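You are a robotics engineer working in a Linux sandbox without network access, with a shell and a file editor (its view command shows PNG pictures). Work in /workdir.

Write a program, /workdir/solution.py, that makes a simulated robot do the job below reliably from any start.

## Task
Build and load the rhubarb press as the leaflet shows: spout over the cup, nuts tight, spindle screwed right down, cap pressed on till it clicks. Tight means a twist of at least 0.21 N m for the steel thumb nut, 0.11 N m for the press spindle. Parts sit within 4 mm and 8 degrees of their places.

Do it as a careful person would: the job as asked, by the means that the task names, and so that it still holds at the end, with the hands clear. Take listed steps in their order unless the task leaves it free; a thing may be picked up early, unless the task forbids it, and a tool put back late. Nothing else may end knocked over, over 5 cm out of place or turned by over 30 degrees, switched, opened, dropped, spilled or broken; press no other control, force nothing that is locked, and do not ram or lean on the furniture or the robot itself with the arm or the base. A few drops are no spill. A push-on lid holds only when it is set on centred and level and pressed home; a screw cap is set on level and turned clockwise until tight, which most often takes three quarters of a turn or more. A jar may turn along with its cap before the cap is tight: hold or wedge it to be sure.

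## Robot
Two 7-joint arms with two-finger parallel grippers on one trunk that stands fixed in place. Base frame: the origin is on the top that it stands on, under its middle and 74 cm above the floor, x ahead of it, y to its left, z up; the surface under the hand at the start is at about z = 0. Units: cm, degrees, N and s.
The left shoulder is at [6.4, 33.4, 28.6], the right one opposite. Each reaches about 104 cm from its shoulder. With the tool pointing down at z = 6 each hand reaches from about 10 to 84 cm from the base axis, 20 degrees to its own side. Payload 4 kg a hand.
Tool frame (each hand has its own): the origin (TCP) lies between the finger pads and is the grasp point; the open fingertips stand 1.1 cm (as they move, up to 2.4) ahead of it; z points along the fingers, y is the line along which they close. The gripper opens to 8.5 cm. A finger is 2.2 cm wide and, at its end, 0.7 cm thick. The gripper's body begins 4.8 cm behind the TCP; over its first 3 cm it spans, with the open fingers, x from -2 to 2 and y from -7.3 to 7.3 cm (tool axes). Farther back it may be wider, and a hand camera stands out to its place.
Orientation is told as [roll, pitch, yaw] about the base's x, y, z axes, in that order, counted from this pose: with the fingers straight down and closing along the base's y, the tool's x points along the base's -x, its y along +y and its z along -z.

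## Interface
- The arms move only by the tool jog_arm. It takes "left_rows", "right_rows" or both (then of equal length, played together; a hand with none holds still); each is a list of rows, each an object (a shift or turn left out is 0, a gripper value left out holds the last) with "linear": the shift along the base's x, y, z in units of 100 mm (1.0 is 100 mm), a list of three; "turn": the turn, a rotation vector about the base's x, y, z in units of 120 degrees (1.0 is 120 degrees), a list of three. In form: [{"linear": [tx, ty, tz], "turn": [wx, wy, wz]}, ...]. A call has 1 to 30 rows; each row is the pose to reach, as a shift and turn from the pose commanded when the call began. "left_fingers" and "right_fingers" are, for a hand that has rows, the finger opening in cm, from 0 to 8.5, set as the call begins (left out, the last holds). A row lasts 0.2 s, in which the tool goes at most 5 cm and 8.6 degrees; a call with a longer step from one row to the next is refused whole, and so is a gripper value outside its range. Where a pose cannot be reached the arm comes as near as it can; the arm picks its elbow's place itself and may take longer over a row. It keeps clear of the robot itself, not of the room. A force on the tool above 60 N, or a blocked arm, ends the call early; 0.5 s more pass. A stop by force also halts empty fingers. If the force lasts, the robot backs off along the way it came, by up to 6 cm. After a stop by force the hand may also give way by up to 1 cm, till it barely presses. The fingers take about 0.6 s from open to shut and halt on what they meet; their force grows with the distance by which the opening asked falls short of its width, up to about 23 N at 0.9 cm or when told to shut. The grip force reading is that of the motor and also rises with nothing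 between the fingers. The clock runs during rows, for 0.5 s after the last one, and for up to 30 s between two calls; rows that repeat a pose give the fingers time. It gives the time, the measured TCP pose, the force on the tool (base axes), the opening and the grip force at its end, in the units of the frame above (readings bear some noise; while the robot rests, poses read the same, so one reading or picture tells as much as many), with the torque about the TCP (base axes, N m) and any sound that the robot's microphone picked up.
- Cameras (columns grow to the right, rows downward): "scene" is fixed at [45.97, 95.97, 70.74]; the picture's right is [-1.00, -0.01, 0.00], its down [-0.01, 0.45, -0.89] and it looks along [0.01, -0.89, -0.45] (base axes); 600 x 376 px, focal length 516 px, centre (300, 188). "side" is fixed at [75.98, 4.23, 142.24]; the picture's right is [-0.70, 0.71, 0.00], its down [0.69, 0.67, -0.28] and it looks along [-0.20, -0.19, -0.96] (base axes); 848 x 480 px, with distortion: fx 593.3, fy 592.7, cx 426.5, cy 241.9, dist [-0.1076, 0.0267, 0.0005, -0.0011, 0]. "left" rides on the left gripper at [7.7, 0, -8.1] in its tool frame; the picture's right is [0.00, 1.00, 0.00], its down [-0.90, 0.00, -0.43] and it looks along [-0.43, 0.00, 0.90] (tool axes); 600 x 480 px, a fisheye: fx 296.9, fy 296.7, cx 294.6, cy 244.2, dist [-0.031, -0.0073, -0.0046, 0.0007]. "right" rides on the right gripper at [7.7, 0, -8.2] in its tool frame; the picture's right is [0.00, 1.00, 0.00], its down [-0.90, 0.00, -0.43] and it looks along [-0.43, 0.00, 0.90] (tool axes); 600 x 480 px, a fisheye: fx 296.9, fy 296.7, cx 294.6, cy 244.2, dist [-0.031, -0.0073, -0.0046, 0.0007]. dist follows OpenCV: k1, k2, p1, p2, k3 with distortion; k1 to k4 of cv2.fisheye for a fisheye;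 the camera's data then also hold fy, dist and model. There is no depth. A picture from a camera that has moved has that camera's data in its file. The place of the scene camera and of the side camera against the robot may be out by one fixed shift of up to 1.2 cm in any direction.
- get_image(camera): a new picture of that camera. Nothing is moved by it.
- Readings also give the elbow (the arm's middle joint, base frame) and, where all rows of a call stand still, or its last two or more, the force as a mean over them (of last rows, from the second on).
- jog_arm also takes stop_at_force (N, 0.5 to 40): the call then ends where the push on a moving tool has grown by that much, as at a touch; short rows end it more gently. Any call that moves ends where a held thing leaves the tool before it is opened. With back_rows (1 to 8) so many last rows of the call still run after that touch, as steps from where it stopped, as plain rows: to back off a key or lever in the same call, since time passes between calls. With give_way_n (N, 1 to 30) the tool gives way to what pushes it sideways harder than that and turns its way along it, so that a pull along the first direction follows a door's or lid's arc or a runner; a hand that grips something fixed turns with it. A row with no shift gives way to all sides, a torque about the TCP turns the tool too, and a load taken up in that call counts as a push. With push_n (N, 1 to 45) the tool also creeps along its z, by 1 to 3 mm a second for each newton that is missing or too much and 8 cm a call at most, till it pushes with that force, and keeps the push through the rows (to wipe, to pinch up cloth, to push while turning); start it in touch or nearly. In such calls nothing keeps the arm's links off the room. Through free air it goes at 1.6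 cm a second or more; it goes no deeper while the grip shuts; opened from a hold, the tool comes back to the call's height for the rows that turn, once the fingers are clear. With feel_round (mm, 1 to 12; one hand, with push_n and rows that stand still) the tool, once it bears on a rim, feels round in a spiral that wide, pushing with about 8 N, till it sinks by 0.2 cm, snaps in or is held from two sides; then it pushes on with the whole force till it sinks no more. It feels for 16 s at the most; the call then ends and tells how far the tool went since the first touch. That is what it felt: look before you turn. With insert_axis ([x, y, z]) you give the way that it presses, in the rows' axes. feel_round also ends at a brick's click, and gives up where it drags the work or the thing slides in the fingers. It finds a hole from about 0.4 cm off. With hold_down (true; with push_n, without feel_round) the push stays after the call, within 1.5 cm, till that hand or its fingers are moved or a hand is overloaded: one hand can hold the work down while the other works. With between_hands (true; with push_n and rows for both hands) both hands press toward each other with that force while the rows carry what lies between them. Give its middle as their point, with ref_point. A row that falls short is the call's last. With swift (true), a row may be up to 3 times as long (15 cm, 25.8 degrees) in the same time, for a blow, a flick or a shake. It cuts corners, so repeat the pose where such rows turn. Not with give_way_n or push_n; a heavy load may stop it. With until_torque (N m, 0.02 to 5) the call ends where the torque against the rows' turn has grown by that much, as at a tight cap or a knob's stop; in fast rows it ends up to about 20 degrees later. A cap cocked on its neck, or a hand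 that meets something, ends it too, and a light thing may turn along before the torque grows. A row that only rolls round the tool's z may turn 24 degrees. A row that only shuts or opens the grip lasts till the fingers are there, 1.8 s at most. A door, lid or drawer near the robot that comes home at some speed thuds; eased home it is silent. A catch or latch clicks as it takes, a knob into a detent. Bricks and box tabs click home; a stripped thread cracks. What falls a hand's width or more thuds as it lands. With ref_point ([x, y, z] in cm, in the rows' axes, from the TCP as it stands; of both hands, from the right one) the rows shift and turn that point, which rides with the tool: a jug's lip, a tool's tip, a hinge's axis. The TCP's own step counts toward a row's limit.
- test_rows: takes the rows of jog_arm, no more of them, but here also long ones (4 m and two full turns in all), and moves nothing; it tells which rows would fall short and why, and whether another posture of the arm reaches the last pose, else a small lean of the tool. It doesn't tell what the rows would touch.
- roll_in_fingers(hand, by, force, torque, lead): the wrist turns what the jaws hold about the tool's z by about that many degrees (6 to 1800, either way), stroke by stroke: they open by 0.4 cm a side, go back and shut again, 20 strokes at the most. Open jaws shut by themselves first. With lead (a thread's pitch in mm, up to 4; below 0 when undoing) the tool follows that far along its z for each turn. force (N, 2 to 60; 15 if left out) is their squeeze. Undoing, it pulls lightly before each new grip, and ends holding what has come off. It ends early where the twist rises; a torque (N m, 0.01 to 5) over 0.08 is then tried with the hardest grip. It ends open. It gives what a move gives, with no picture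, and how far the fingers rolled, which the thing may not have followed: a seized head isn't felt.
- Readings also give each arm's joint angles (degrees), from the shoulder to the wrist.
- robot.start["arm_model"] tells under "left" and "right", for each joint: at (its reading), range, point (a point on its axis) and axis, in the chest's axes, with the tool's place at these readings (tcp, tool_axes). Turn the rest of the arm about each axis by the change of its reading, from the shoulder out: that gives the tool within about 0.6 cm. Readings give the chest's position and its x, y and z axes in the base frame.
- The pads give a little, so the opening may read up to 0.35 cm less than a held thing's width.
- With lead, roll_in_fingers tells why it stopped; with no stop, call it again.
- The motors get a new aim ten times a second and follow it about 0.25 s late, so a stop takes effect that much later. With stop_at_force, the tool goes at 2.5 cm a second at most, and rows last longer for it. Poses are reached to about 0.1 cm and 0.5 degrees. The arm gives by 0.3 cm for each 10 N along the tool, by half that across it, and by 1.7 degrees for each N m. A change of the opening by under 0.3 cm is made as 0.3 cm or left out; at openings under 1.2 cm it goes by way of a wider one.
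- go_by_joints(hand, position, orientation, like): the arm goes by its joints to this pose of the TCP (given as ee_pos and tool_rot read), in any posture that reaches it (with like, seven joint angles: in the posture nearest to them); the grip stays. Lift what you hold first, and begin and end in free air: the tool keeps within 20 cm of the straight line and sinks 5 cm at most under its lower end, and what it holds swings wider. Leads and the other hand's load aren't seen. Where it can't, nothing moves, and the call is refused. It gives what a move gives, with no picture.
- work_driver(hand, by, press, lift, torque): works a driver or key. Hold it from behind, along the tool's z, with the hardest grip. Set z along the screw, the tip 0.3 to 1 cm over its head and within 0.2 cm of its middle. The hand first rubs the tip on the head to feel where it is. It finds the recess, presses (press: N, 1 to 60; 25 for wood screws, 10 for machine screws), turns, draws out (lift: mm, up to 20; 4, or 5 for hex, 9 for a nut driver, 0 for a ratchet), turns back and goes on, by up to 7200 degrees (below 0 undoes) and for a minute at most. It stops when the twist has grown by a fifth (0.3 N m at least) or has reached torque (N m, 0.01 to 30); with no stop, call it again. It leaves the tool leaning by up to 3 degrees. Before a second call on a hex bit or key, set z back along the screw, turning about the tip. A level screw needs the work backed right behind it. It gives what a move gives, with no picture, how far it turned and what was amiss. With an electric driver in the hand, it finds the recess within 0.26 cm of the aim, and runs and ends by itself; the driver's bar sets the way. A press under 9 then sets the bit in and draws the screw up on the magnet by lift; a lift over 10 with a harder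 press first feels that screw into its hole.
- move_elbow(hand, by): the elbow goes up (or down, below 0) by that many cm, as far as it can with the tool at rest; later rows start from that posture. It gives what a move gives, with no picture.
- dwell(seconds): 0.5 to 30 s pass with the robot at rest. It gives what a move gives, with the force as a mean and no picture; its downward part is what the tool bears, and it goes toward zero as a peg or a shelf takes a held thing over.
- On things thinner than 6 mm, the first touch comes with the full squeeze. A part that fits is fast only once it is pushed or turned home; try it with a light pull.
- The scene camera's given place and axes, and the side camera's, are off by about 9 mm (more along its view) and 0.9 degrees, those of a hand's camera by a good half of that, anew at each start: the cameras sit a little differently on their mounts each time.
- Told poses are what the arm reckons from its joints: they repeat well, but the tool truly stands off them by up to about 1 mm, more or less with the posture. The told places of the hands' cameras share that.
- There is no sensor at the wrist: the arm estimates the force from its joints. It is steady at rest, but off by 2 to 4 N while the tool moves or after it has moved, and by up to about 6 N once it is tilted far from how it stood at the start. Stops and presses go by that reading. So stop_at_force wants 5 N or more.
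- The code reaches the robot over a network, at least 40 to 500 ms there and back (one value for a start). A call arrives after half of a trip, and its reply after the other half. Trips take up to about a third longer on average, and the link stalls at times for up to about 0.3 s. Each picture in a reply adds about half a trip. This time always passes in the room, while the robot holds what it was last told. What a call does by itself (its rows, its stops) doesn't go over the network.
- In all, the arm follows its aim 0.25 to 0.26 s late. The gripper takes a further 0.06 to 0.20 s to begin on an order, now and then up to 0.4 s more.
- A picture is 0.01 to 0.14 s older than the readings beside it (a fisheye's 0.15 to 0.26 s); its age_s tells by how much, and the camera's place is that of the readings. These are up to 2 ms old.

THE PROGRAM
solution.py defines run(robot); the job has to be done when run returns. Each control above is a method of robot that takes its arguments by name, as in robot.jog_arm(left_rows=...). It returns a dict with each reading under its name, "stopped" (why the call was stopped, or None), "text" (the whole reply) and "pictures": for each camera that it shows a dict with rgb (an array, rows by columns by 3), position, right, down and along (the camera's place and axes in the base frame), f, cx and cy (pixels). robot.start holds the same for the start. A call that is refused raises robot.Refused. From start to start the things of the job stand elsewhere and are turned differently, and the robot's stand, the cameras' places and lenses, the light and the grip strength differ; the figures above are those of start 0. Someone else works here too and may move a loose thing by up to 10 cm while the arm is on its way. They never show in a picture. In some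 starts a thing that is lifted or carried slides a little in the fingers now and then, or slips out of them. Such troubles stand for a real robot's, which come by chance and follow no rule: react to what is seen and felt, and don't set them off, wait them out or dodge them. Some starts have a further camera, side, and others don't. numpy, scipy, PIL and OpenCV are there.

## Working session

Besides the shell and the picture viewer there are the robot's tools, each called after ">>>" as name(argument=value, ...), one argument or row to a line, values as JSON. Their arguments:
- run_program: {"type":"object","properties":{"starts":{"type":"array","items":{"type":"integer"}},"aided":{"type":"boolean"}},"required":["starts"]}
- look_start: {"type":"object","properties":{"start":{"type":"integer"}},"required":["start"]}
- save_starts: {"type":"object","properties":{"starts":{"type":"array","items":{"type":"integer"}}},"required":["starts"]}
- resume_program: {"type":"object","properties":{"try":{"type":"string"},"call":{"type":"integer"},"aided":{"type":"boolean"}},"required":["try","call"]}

Start 0 reads:
clock: 0.0
left_ee_pos: [45.72, -5.06, 36.88]
left_tool_rot: [0.0, 0.0, 0.1]
left_contact_force: [0.0, 0.0, 0.0]
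left_torque: [0.0, 0.0, 0.0]
left_finger_gap: 8.51
left_grasp_force: 0.0
left_joint angles: [44.2, 34.6, 1.2, 46.9, -0.6, 98.5, 136.7]
left_elbow: [23.49, 16.71, 63.18]
right_ee_pos: [43.25, -45.39, 35.22]
right_tool_rot: [0.0, -0.1, 0.1]
right_contact_force: [0.0, 0.0, 0.0]
right_torque: [0.0, 0.0, 0.0]
right_finger_gap: 8.51
right_grasp_force: 0.1
right_joint angles: [31.1, 17.5, 68.1, 87.4, -16.3, 85.9, -142.8]
right_elbow: [17.81, -26.99, 68.51]
chest position: [0.0, -0.01, 28.57]
chest axes: [[1.0, 0.0004, 0.0], [-0.0004, 1.0, 0.0], [0.0, 0.0, 1.0]]
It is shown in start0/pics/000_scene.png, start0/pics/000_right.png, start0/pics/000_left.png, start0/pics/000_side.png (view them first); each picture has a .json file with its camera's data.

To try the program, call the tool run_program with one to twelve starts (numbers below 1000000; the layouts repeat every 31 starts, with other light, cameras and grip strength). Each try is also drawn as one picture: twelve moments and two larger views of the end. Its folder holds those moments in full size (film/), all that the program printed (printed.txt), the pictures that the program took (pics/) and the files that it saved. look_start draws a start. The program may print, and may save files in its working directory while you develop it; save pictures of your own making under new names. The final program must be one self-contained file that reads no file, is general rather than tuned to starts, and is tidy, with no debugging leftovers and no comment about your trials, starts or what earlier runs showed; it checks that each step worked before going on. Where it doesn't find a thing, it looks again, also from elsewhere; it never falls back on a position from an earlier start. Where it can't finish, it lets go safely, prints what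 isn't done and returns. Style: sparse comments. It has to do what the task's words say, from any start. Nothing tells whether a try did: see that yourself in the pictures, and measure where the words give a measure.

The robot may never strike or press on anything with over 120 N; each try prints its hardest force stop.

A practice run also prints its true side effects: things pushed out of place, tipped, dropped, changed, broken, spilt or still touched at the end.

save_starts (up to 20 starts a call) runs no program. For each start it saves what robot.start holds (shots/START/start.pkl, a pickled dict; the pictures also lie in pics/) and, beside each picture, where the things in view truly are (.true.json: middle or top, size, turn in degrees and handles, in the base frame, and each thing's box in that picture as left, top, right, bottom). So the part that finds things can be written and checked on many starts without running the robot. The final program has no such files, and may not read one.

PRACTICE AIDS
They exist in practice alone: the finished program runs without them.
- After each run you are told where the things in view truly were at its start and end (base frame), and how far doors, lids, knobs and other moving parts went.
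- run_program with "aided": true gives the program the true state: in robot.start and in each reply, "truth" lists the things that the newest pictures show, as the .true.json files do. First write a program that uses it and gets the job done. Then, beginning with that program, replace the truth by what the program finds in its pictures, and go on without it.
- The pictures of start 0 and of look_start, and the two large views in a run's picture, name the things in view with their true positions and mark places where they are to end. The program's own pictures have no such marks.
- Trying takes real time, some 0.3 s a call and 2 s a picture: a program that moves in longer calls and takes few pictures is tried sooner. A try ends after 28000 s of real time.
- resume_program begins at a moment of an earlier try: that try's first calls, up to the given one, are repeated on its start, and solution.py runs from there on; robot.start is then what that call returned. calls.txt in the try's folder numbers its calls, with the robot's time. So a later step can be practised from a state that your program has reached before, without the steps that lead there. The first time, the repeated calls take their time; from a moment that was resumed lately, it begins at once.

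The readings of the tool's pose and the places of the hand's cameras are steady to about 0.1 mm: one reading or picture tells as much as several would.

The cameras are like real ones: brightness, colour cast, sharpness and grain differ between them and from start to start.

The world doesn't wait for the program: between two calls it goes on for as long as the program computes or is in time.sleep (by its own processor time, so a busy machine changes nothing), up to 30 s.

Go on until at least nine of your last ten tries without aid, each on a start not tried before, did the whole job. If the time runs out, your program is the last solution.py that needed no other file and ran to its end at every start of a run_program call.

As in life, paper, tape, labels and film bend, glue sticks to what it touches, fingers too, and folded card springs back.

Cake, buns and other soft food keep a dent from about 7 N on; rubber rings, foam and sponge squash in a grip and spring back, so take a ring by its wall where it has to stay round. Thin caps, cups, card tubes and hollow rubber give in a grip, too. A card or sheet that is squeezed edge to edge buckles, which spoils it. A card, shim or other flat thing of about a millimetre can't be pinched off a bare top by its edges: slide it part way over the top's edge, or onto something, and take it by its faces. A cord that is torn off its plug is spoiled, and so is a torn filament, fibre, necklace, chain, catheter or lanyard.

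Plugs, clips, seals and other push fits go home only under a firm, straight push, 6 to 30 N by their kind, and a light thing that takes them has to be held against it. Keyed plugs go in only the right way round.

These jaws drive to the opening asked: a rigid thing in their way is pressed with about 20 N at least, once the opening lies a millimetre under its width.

```bash
cd /workdir; ls -laR . | head -50; cat start0/pics/*.json; nproc; free -g; python3 -c "import numpy, scipy, cv2, PIL, sys; print(sys.version, numpy.__version__, scipy.__version__, cv2.__version__, PIL.__version__)"
```

```text
.:
total 16
drwxr-xr-x  4 agent agent 4096 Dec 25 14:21 .
drwxr-xr-x 22 root  root  4096 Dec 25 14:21 ..
drwxr-xr-x  2 agent agent 4096 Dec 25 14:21 pics
drwxr-xr-x  3 agent agent 4096 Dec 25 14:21 start0

./pics:
total 8
drwxr-xr-x 2 agent agent 4096 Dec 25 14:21 .
drwxr-xr-x 4 agent agent 4096 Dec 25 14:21 ..

./start0:
total 12
drwxr-xr-x 3 agent agent 4096 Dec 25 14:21 .
drwxr-xr-x 4 agent agent 4096 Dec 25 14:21 ..
drwxr-xr-x 2 agent agent 4096 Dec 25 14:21 pics

./start0/pics:
total 1656
drwxr-xr-x 2 agent agent   4096 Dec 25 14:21 .
drwxr-xr-x 3 agent agent   4096 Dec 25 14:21 ..
-rw-r--r-- 1 agent agent    266 Jan  1  1970 000_left.json
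-rw-r--r-- 1 agent agent 376113 Jan  1  1970 000_left.png
-rw-r--r-- 1 agent agent    265 Jan  1  1970 000_right.json
-rw-r--r-- 1 agent agent 420020 Jan  1  1970 000_right.png
-rw-r--r-- 1 agent agent    196 Jan  1  1970 000_scene.json
-rw-r--r-- 1 agent agent 363274 Jan  1  1970 000_scene.png
-rw-r--r-- 1 agent agent    273 Jan  1  1970 000_side.json
-rw-r--r-- 1 agent agent 507684 Jan  1  1970 000_side.png
{"position": [38.03, -4.98, 45.0], "right": [-0.0, 1.0, 0.0006], "down": [0.9027, -0.0002, 0.4304], "along": [0.4304, 0.0006, -0.9027], "f": 296.9, "cx": 294.6, "cy": 244.2, "fy": 296.7, "dist": [-0.031, -0.0073, -0.0046, 0.0007], "model": "fisheye", "age_s": 0.181}{"position": [35.56, -45.41, 43.39], "right": [-0.0004, 1.0, 0.0], "down": [0.902, 0.0004, 0.4316], "along": [0.4316, 0.0001, -0.902], "f": 296.9, "cx": 294.6, "cy": 244.2, "fy": 296.7, "dist": [-0.031, -0.0073, -0.0046, 0.0007], "model": "fisheye", "age_s": 0.202}{"position": [45.97, 95.97, 70.74], "right": [-0.9999, -0.0117, 0.0], "down": [-0.0052, 0.4469, -0.8946], "along": [0.0105, -0.8945, -0.4469], "f": 516.5, "cx": 300.0, "cy": 188.0, "age_s": 0.062}{"position": [75.98, 4.23, 142.24], "right": [-0.6997, 0.7145, 0.0], "down": [0.6863, 0.672, -0.2783], "along": [-0.1988, -0.1947, -0.9605], "f": 593.3, "cx": 426.5, "cy": 241.9, "fy": 592.7, "dist": [-0.1076, 0.0267, 0.0005, -0.0011, 0], "model": "radial", "age_s": 0.078}2
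               total        used        free      shared  buff/cache   available
Mem:               3           0           3           0           0           3
Swap:              0           0           0
3.13.15 (main, Aug  5 2026, 12:25:43) [GCC 15.3.0] 2.3.5 1.16.1 4.12.0 12.3.0
```

View /workdir/start0/pics/000_scene.png

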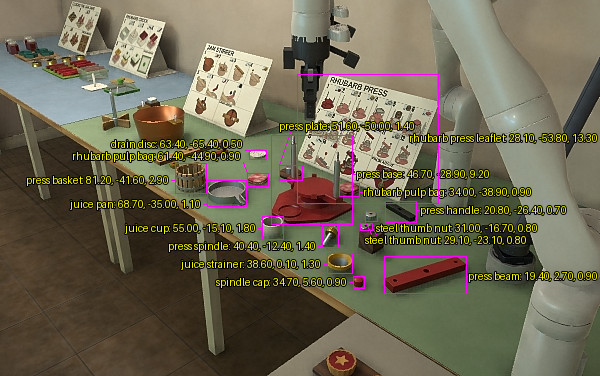

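View /workdir/start0/pics/000_right.png

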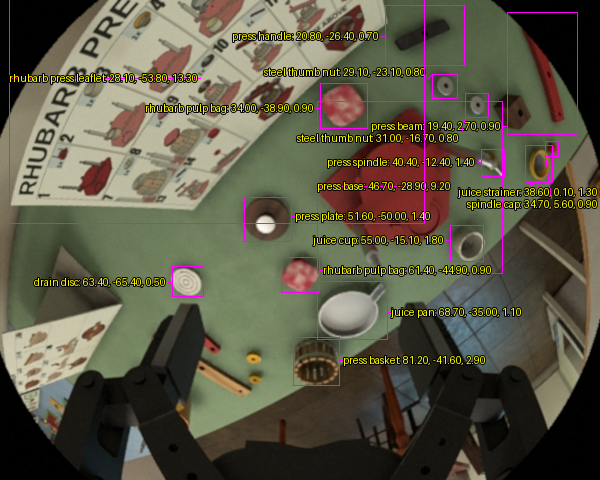

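View /workdir/start0/pics/000_left.png

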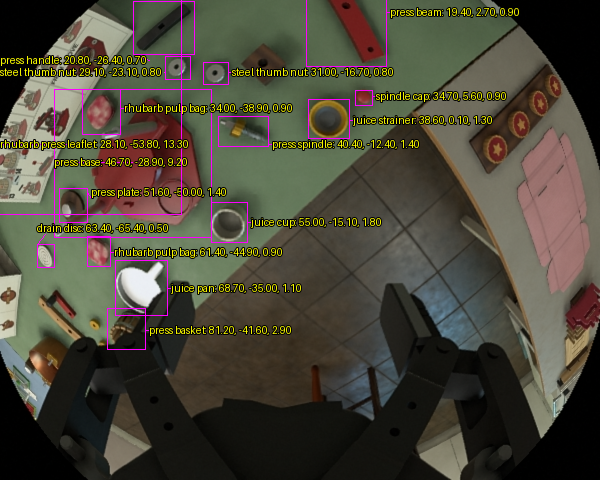

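View /workdir/start0/pics/000_side.png

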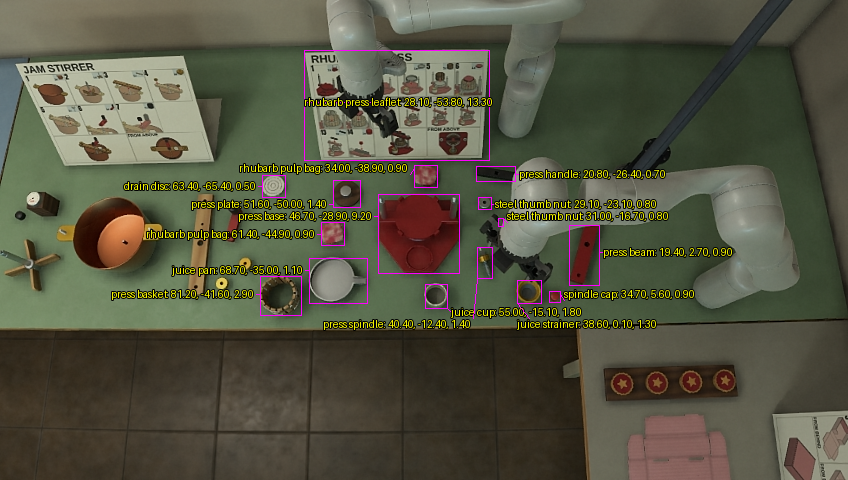

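>>> save_starts(
  starts=[0,1,2,3,4,5,6,7,8,9,10,11,12,13,14,15,16,17,18,19],
)

```text
shots/0: start.pkl, pics/000_scene.true.json, pics/000_right.true.json, pics/000_left.true.json, pics/000_side.true.json
shots/1: start.pkl, pics/000_scene.true.json, pics/000_right.true.json, pics/000_left.true.json, pics/000_side.true.json
shots/2: start.pkl, pics/000_scene.true.json, pics/000_right.true.json, pics/000_left.true.json, pics/000_side.true.json
shots/3: start.pkl, pics/000_scene.true.json, pics/000_right.true.json, pics/000_left.true.json, pics/000_side.true.json
shots/4: start.pkl, pics/000_scene.true.json, pics/000_right.true.json, pics/000_left.true.json, pics/000_side.true.json
shots/5: start.pkl, pics/000_scene.true.json, pics/000_right.true.json, pics/000_left.true.json, pics/000_side.true.json
shots/6: start.pkl, pics/000_scene.true.json, pics/000_right.true.json, pics/000_left.true.json, pics/000_side.true.json
shots/7: start.pkl, pics/000_scene.true.json, pics/000_right.true.json, pics/000_left.true.json, pics/000_side.true.json
shots/8: start.pkl, pics/000_scene.true.json, pics/000_right.true.json, pics/000_left.true.json, pics/000_side.true.json
shots/9: start.pkl, pics/000_scene.true.json, pics/000_right.true.json, pics/000_left.true.json, pics/000_side.true.json
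shots/10: start.pkl, pics/000_scene.true.json, pics/000_right.true.json, pics/000_left.true.json, pics/000_side.true.json
shots/11: start.pkl, pics/000_scene.true.json, pics/000_right.true.json, pics/000_left.true.json, pics/000_side.true.json
shots/12: start.pkl, pics/000_scene.true.json, pics/000_right.true.json, pics/000_left.true.json, pics/000_side.true.json
shots/13: start.pkl, pics/000_scene.true.json, pics/000_right.true.json, pics/000_left.true.json, pics/000_side.true.json
shots/14: start.pkl, pics/000_scene.true.json, pics/000_right.true.json, pics/000_left.true.json, pics/000_side.true.json
shots/15: start.pkl, pics/000_scene.true.json, pics/000_right.true.json, pics/000_left.true.json, pics/000_side.true.json
shots/16: start.pkl, pics/000_scene.true.json, pics/000_right.true.json, pics/000_left.true.json, pics/000_side.true.json
shots/17: start.pkl, pics/000_scene.true.json, pics/000_right.true.json, pics/000_left.true.json, pics/000_side.true.json
shots/18: start.pkl, pics/000_scene.true.json, pics/000_right.true.json, pics/000_left.true.json, pics/000_side.true.json
shots/19: start.pkl, pics/000_scene.true.json, pics/000_right.true.json, pics/000_left.true.json, pics/000_side.true.json
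```

>>> save_starts(
  starts=[20,21,22,23,24,25,26,27,28,29,30],
)

```text
shots/20: start.pkl, pics/000_scene.true.json, pics/000_right.true.json, pics/000_left.true.json, pics/000_side.true.json
shots/21: start.pkl, pics/000_scene.true.json, pics/000_right.true.json, pics/000_left.true.json, pics/000_side.true.json
shots/22: start.pkl, pics/000_scene.true.json, pics/000_right.true.json, pics/000_left.true.json, pics/000_side.true.json
shots/23: start.pkl, pics/000_scene.true.json, pics/000_right.true.json, pics/000_left.true.json, pics/000_side.true.json
shots/24: start.pkl, pics/000_scene.true.json, pics/000_right.true.json, pics/000_left.true.json, pics/000_side.true.json
shots/25: start.pkl, pics/000_scene.true.json, pics/000_right.true.json, pics/000_left.true.json, pics/000_side.true.json
shots/26: start.pkl, pics/000_scene.true.json, pics/000_right.true.json, pics/000_left.true.json, pics/000_side.true.json
shots/27: start.pkl, pics/000_scene.true.json, pics/000_right.true.json, pics/000_left.true.json, pics/000_side.true.json
shots/28: start.pkl, pics/000_scene.true.json, pics/000_right.true.json, pics/000_left.true.json, pics/000_side.true.json
shots/29: start.pkl, pics/000_scene.true.json, pics/000_right.true.json, pics/000_left.true.json, pics/000_side.true.json
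shots/30: start.pkl, pics/000_scene.true.json, pics/000_right.true.json, pics/000_left.true.json, pics/000_side.true.json
```

```bash
cd /workdir; ls shots/0 shots/0/pics; cat shots/0/pics/000_side.true.json; echo; python3 -c "
import pickle
d=pickle.load(open('shots/0/start.pkl','rb'))
for k,v in d.items():
    if k=='pictures':
        for c,p in v.items(): print(c,{a:(b if a!='rgb' else b.shape) for a,b in p.items()})
    else: print(k,':',v)
"
```

```text
shots/0:
pics
start.pkl

shots/0/pics:
000_left.json
000_left.png
000_left.true.json
000_right.json
000_right.png
000_right.true.json
000_scene.json
000_scene.png
000_scene.true.json
000_side.json
000_side.png
000_side.true.json
{"time_s": 0.0, "things": [{"name": "press base", "centre": [46.7, -28.9, 9.2], "size": [20.0, 19.0, 18.4], "yaw": 135.0, "tilt": 0, "foot_top_z": [0.0, 18.4], "box": [378, 194, 459, 273]}, {"name": "juice cup", "centre": [55.0, -15.1, 1.8], "size": [5.4, 5.4, 3.6], "yaw": 80.0, "tilt": 0, "foot_top_z": [0.0, 3.6], "box": [425, 284, 447, 308]}, {"name": "juice strainer", "centre": [38.6, 0.1, 1.3], "size": [5.7, 5.7, 2.6], "yaw": 140.0, "tilt": 0, "foot_top_z": [0.0, 2.7], "box": [517, 280, 541, 303]}, {"name": "juice pan", "centre": [68.7, -35.0, 1.1], "size": [11.0, 13.7, 2.2], "yaw": -137.0, "tilt": 0, "foot_top_z": [0.0, 2.2], "box": [309, 258, 367, 303]}, {"name": "press basket", "centre": [81.2, -41.6, 2.9], "size": [8.8, 8.8, 5.8], "yaw": 146.0, "tilt": 0, "foot_top_z": [0.0, 5.8], "box": [260, 276, 301, 315]}, {"name": "rhubarb pulp bag", "centre": [61.4, -44.9, 0.9], "size": [5.4, 5.4, 1.8], "yaw": 146.0, "tilt": 0, "foot_top_z": [0.0, 1.8], "box": [321, 222, 344, 245]}, {"name": "drain disc", "centre": [63.4, -65.4, 0.5], "size": [5.8, 5.8, 0.9], "yaw": 34.0, "tilt": 0, "foot_top_z":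 [0.0, 0.9], "box": [262, 175, 285, 197]}, {"name": "rhubarb pulp bag", "centre": [34.0, -38.9, 0.9], "size": [5.4, 5.4, 1.8], "yaw": 35.0, "tilt": 0, "foot_top_z": [0.0, 1.8], "box": [414, 165, 437, 187]}, {"name": "press plate", "centre": [51.6, -50.0, 1.4], "size": [7.1, 7.1, 2.8], "yaw": -123.0, "tilt": 0, "foot_top_z": [0.0, 2.8], "box": [333, 180, 360, 207]}, {"name": "press beam", "centre": [19.4, 2.7, 0.9], "size": [19.8, 3.4, 1.8], "yaw": 26.0, "tilt": 0, "foot_top_z": [0.0, 1.8], "box": [569, 225, 599, 285]}, {"name": "press handle", "centre": [20.8, -26.4, 0.7], "size": [10.4, 2.2, 1.3], "yaw": -55.0, "tilt": 0, "foot_top_z": [0.0, 1.3], "box": [476, 166, 515, 181]}, {"name": "steel thumb nut", "centre": [31.0, -16.7, 0.8], "size": [3.0, 3.0, 1.6], "yaw": -29.0, "tilt": 0, "foot_top_z": [0.0, 1.6], "box": [498, 218, 503, 226]}, {"name": "steel thumb nut", "centre": [29.1, -23.1, 0.8], "size": [3.0, 3.0, 1.6], "yaw": -8.0, "tilt": 0, "foot_top_z": [0.0, 1.6], "box": [478, 197, 491, 209]}, {"name": "press spindle", "centre": [40.4, -12.4, 1.4], "size": [3.0, 3.0, 7.7], "yaw": 99.0, "tilt": 77, "foot_top_z": [-1.2, 3.9], "box": [477, 247, 492, 278]}, {"name": "spindle cap", "centre": [34.7, 5.6, 0.9], "size": [2.2, 2.2, 1.7], "yaw": 128.0, "tilt": 0, "foot_top_z": [0.0, 1.7], "box": [549, 291, 560, 302]}, {"name": "rhubarb press leaflet", "centre": [28.1, -53.8, 13.3], "size": [42.0, 19.3, 26.5], "yaw": 135.0, "tilt": 0, "foot_top_z": [0.0, 26.5], "box": [304, 50, 489, 160]}]}
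stopped : None
text : clock: 0.0
left_ee_pos: [45.72, -5.06, 36.88]
left_tool_rot: [0.0, 0.0, 0.1]
left_contact_force: [0.0, 0.0, 0.0]
left_torque: [0.0, 0.0, 0.0]
left_finger_gap: 8.51
left_grasp_force: 0.0
left_joint angles: [44.2, 34.6, 1.2, 46.9, -0.6, 98.5, 136.7]
left_elbow: [23.49, 16.71, 63.18]
right_ee_pos: [43.25, -45.39, 35.22]
right_tool_rot: [0.0, -0.1, 0.1]
right_contact_force: [0.0, 0.0, 0.0]
right_torque: [0.0, 0.0, 0.0]
right_finger_gap: 8.51
right_grasp_force: 0.1
right_joint angles: [31.1, 17.5, 68.1, 87.4, -16.3, 85.9, -142.8]
right_elbow: [17.81, -26.99, 68.51]
chest position: [0.0, -0.01, 28.57]
chest axes: [[1.0, 0.0004, 0.0], [-0.0004, 1.0, 0.0], [0.0, 0.0, 1.0]]
clock : 0.0
left_ee_pos : [45.72, -5.06, 36.88]
left_tool_rot : [0.0, 0.0, 0.1]
left_contact_force : [0.0, 0.0, 0.0]
left_torque : [0.0, 0.0, 0.0]
left_finger_gap : 8.51
left_grasp_force : 0.0
left_joint angles : [44.2, 34.6, 1.2, 46.9, -0.6, 98.5, 136.7]
left_elbow : [23.49, 16.71, 63.18]
right_ee_pos : [43.25, -45.39, 35.22]
right_tool_rot : [0.0, -0.1, 0.1]
right_contact_force : [0.0, 0.0, 0.0]
right_torque : [0.0, 0.0, 0.0]
right_finger_gap : 8.51
right_grasp_force : 0.1
right_joint angles : [31.1, 17.5, 68.1, 87.4, -16.3, 85.9, -142.8]
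right_elbow : [17.81, -26.99, 68.51]
chest position : [0.0, -0.01, 28.57]
chest axes : [[1.0, 0.0004, 0.0], [-0.0004, 1.0, 0.0], [0.0, 0.0, 1.0]]
scene {'position': array([45.97, 95.97, 70.74]), 'right': array([-0.9999, -0.0117,  0.    ]), 'down': array([-0.0052,  0.4469, -0.8946]), 'along': array([ 0.0105, -0.8945, -0.4469]), 'f': 516.5, 'cx': 300.0, 'cy': 188.0, 'age_s': 0.062, 'rgb': (376, 600, 3)}
right {'position': array([ 35.56, -45.41,  43.39]), 'right': array([-4.e-04,  1.e+00,  0.e+00]), 'down': array([9.020e-01, 4.000e-04, 4.316e-01]), 'along': array([ 4.316e-01,  1.000e-04, -9.020e-01]), 'f': 296.9, 'cx': 294.6, 'cy': 244.2, 'fy': 296.7, 'dist': array([-0.031 , -0.0073, -0.0046,  0.0007]), 'model': 'fisheye', 'age_s': 0.202, 'rgb': (480, 600, 3)}
left {'position': array([38.03, -4.98, 45.  ]), 'right': array([-0.e+00,  1.e+00,  6.e-04]), 'down': array([ 9.027e-01, -2.000e-04,  4.304e-01]), 'along': array([ 4.304e-01,  6.000e-04, -9.027e-01]), 'f': 296.9, 'cx': 294.6, 'cy': 244.2, 'fy': 296.7, 'dist': array([-0.031 , -0.0073, -0.0046,  0.0007]), 'model': 'fisheye', 'age_s': 0.181, 'rgb': (480, 600, 3)}
side {'position': array([ 75.98,   4.23, 142.24]), 'right': array([-0.6997,  0.7145,  0.    ]), 'down': array([ 0.6863,  0.672 , -0.2783]), 'along': array([-0.1988, -0.1947, -0.9605]), 'f': 593.3, 'cx': 426.5, 'cy': 241.9, 'fy': 592.7, 'dist': array([-0.1076,  0.0267,  0.0005, -0.0011,  0.    ]), 'model': 'radial', 'age_s': 0.078, 'rgb': (480, 848, 3)}
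arm_model : {'left': {'at': [44.15, 34.62, 1.16, 46.91, -0.64, 98.47, 136.68], 'range': [[-175.0, 175.0], [-126.0, 126.0], [-175.0, 175.0], [2.0, 145.0], [-175.0, 175.0], [-117.0, 117.0], [-175.0, 175.0]], 'point': [[6.0, 33.0, -12.83], [6.37, 33.39, 0.0], [15.39, 25.52, 17.32], [23.53, 16.73, 34.62], [38.1, 2.13, 37.69], [45.71, -5.07, 39.25], [45.71, -5.08, 22.51]], 'axis': [[0.0, 0.0, -1.0], [0.6966, 0.7175, 0.0], [0.4076, -0.3957, 0.823], [0.6844, 0.729, 0.0115], [0.7199, -0.6782, 0.1475], [0.6857, 0.7279, 0.0004], [0.0005, 0.0002, -1.0]], 'slides': [False, False, False, False, False, False, False], 'tcp': [45.72, -5.08, 8.3], 'tool_axes': [[-1.0, -0.0006, -0.0005], [-0.0006, 1.0, 0.0002], [0.0005, 0.0002, -1.0]]}, 'right': {'at': [31.13, 17.51, 68.09, 87.42, -16.28, 85.93, -142.79], 'range': [[-175.0, 175.0], [-126.0, 126.0], [-175.0, 175.0], [2.0, 145.0], [-175.0, 175.0], [-117.0, 117.0], [-175.0, 175.0]], 'point': [[6.0, -33.0, -12.83], [6.28, -33.46, 0.0], [12.03, -30.73, 20.07], [17.81, -26.96, 39.95], [34.74, -39.03, 38.33], [43.17, -45.4, 37.59], [43.21, -45.4, 20.85]], 'axis': [[0.0, 0.0, 1.0], [-0.517, 0.856, 0.0], [-0.2576, -0.1556, -0.9536], [0.5645, 0.7768, -0.2792], [-0.795, 0.6026, 0.0693], [0.6041, 0.7969, 0.0005], [-0.0016, 0.0006, 1.0]], 'slides': [False, False, False, False, False, False, False], 'tcp': [43.23, -45.41, 6.64], 'tool_axes': [[-1.0, -0.0008, -0.0016], [-0.0008, 1.0, -0.0006], [0.0016, -0.0006, -1.0]]}}
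```

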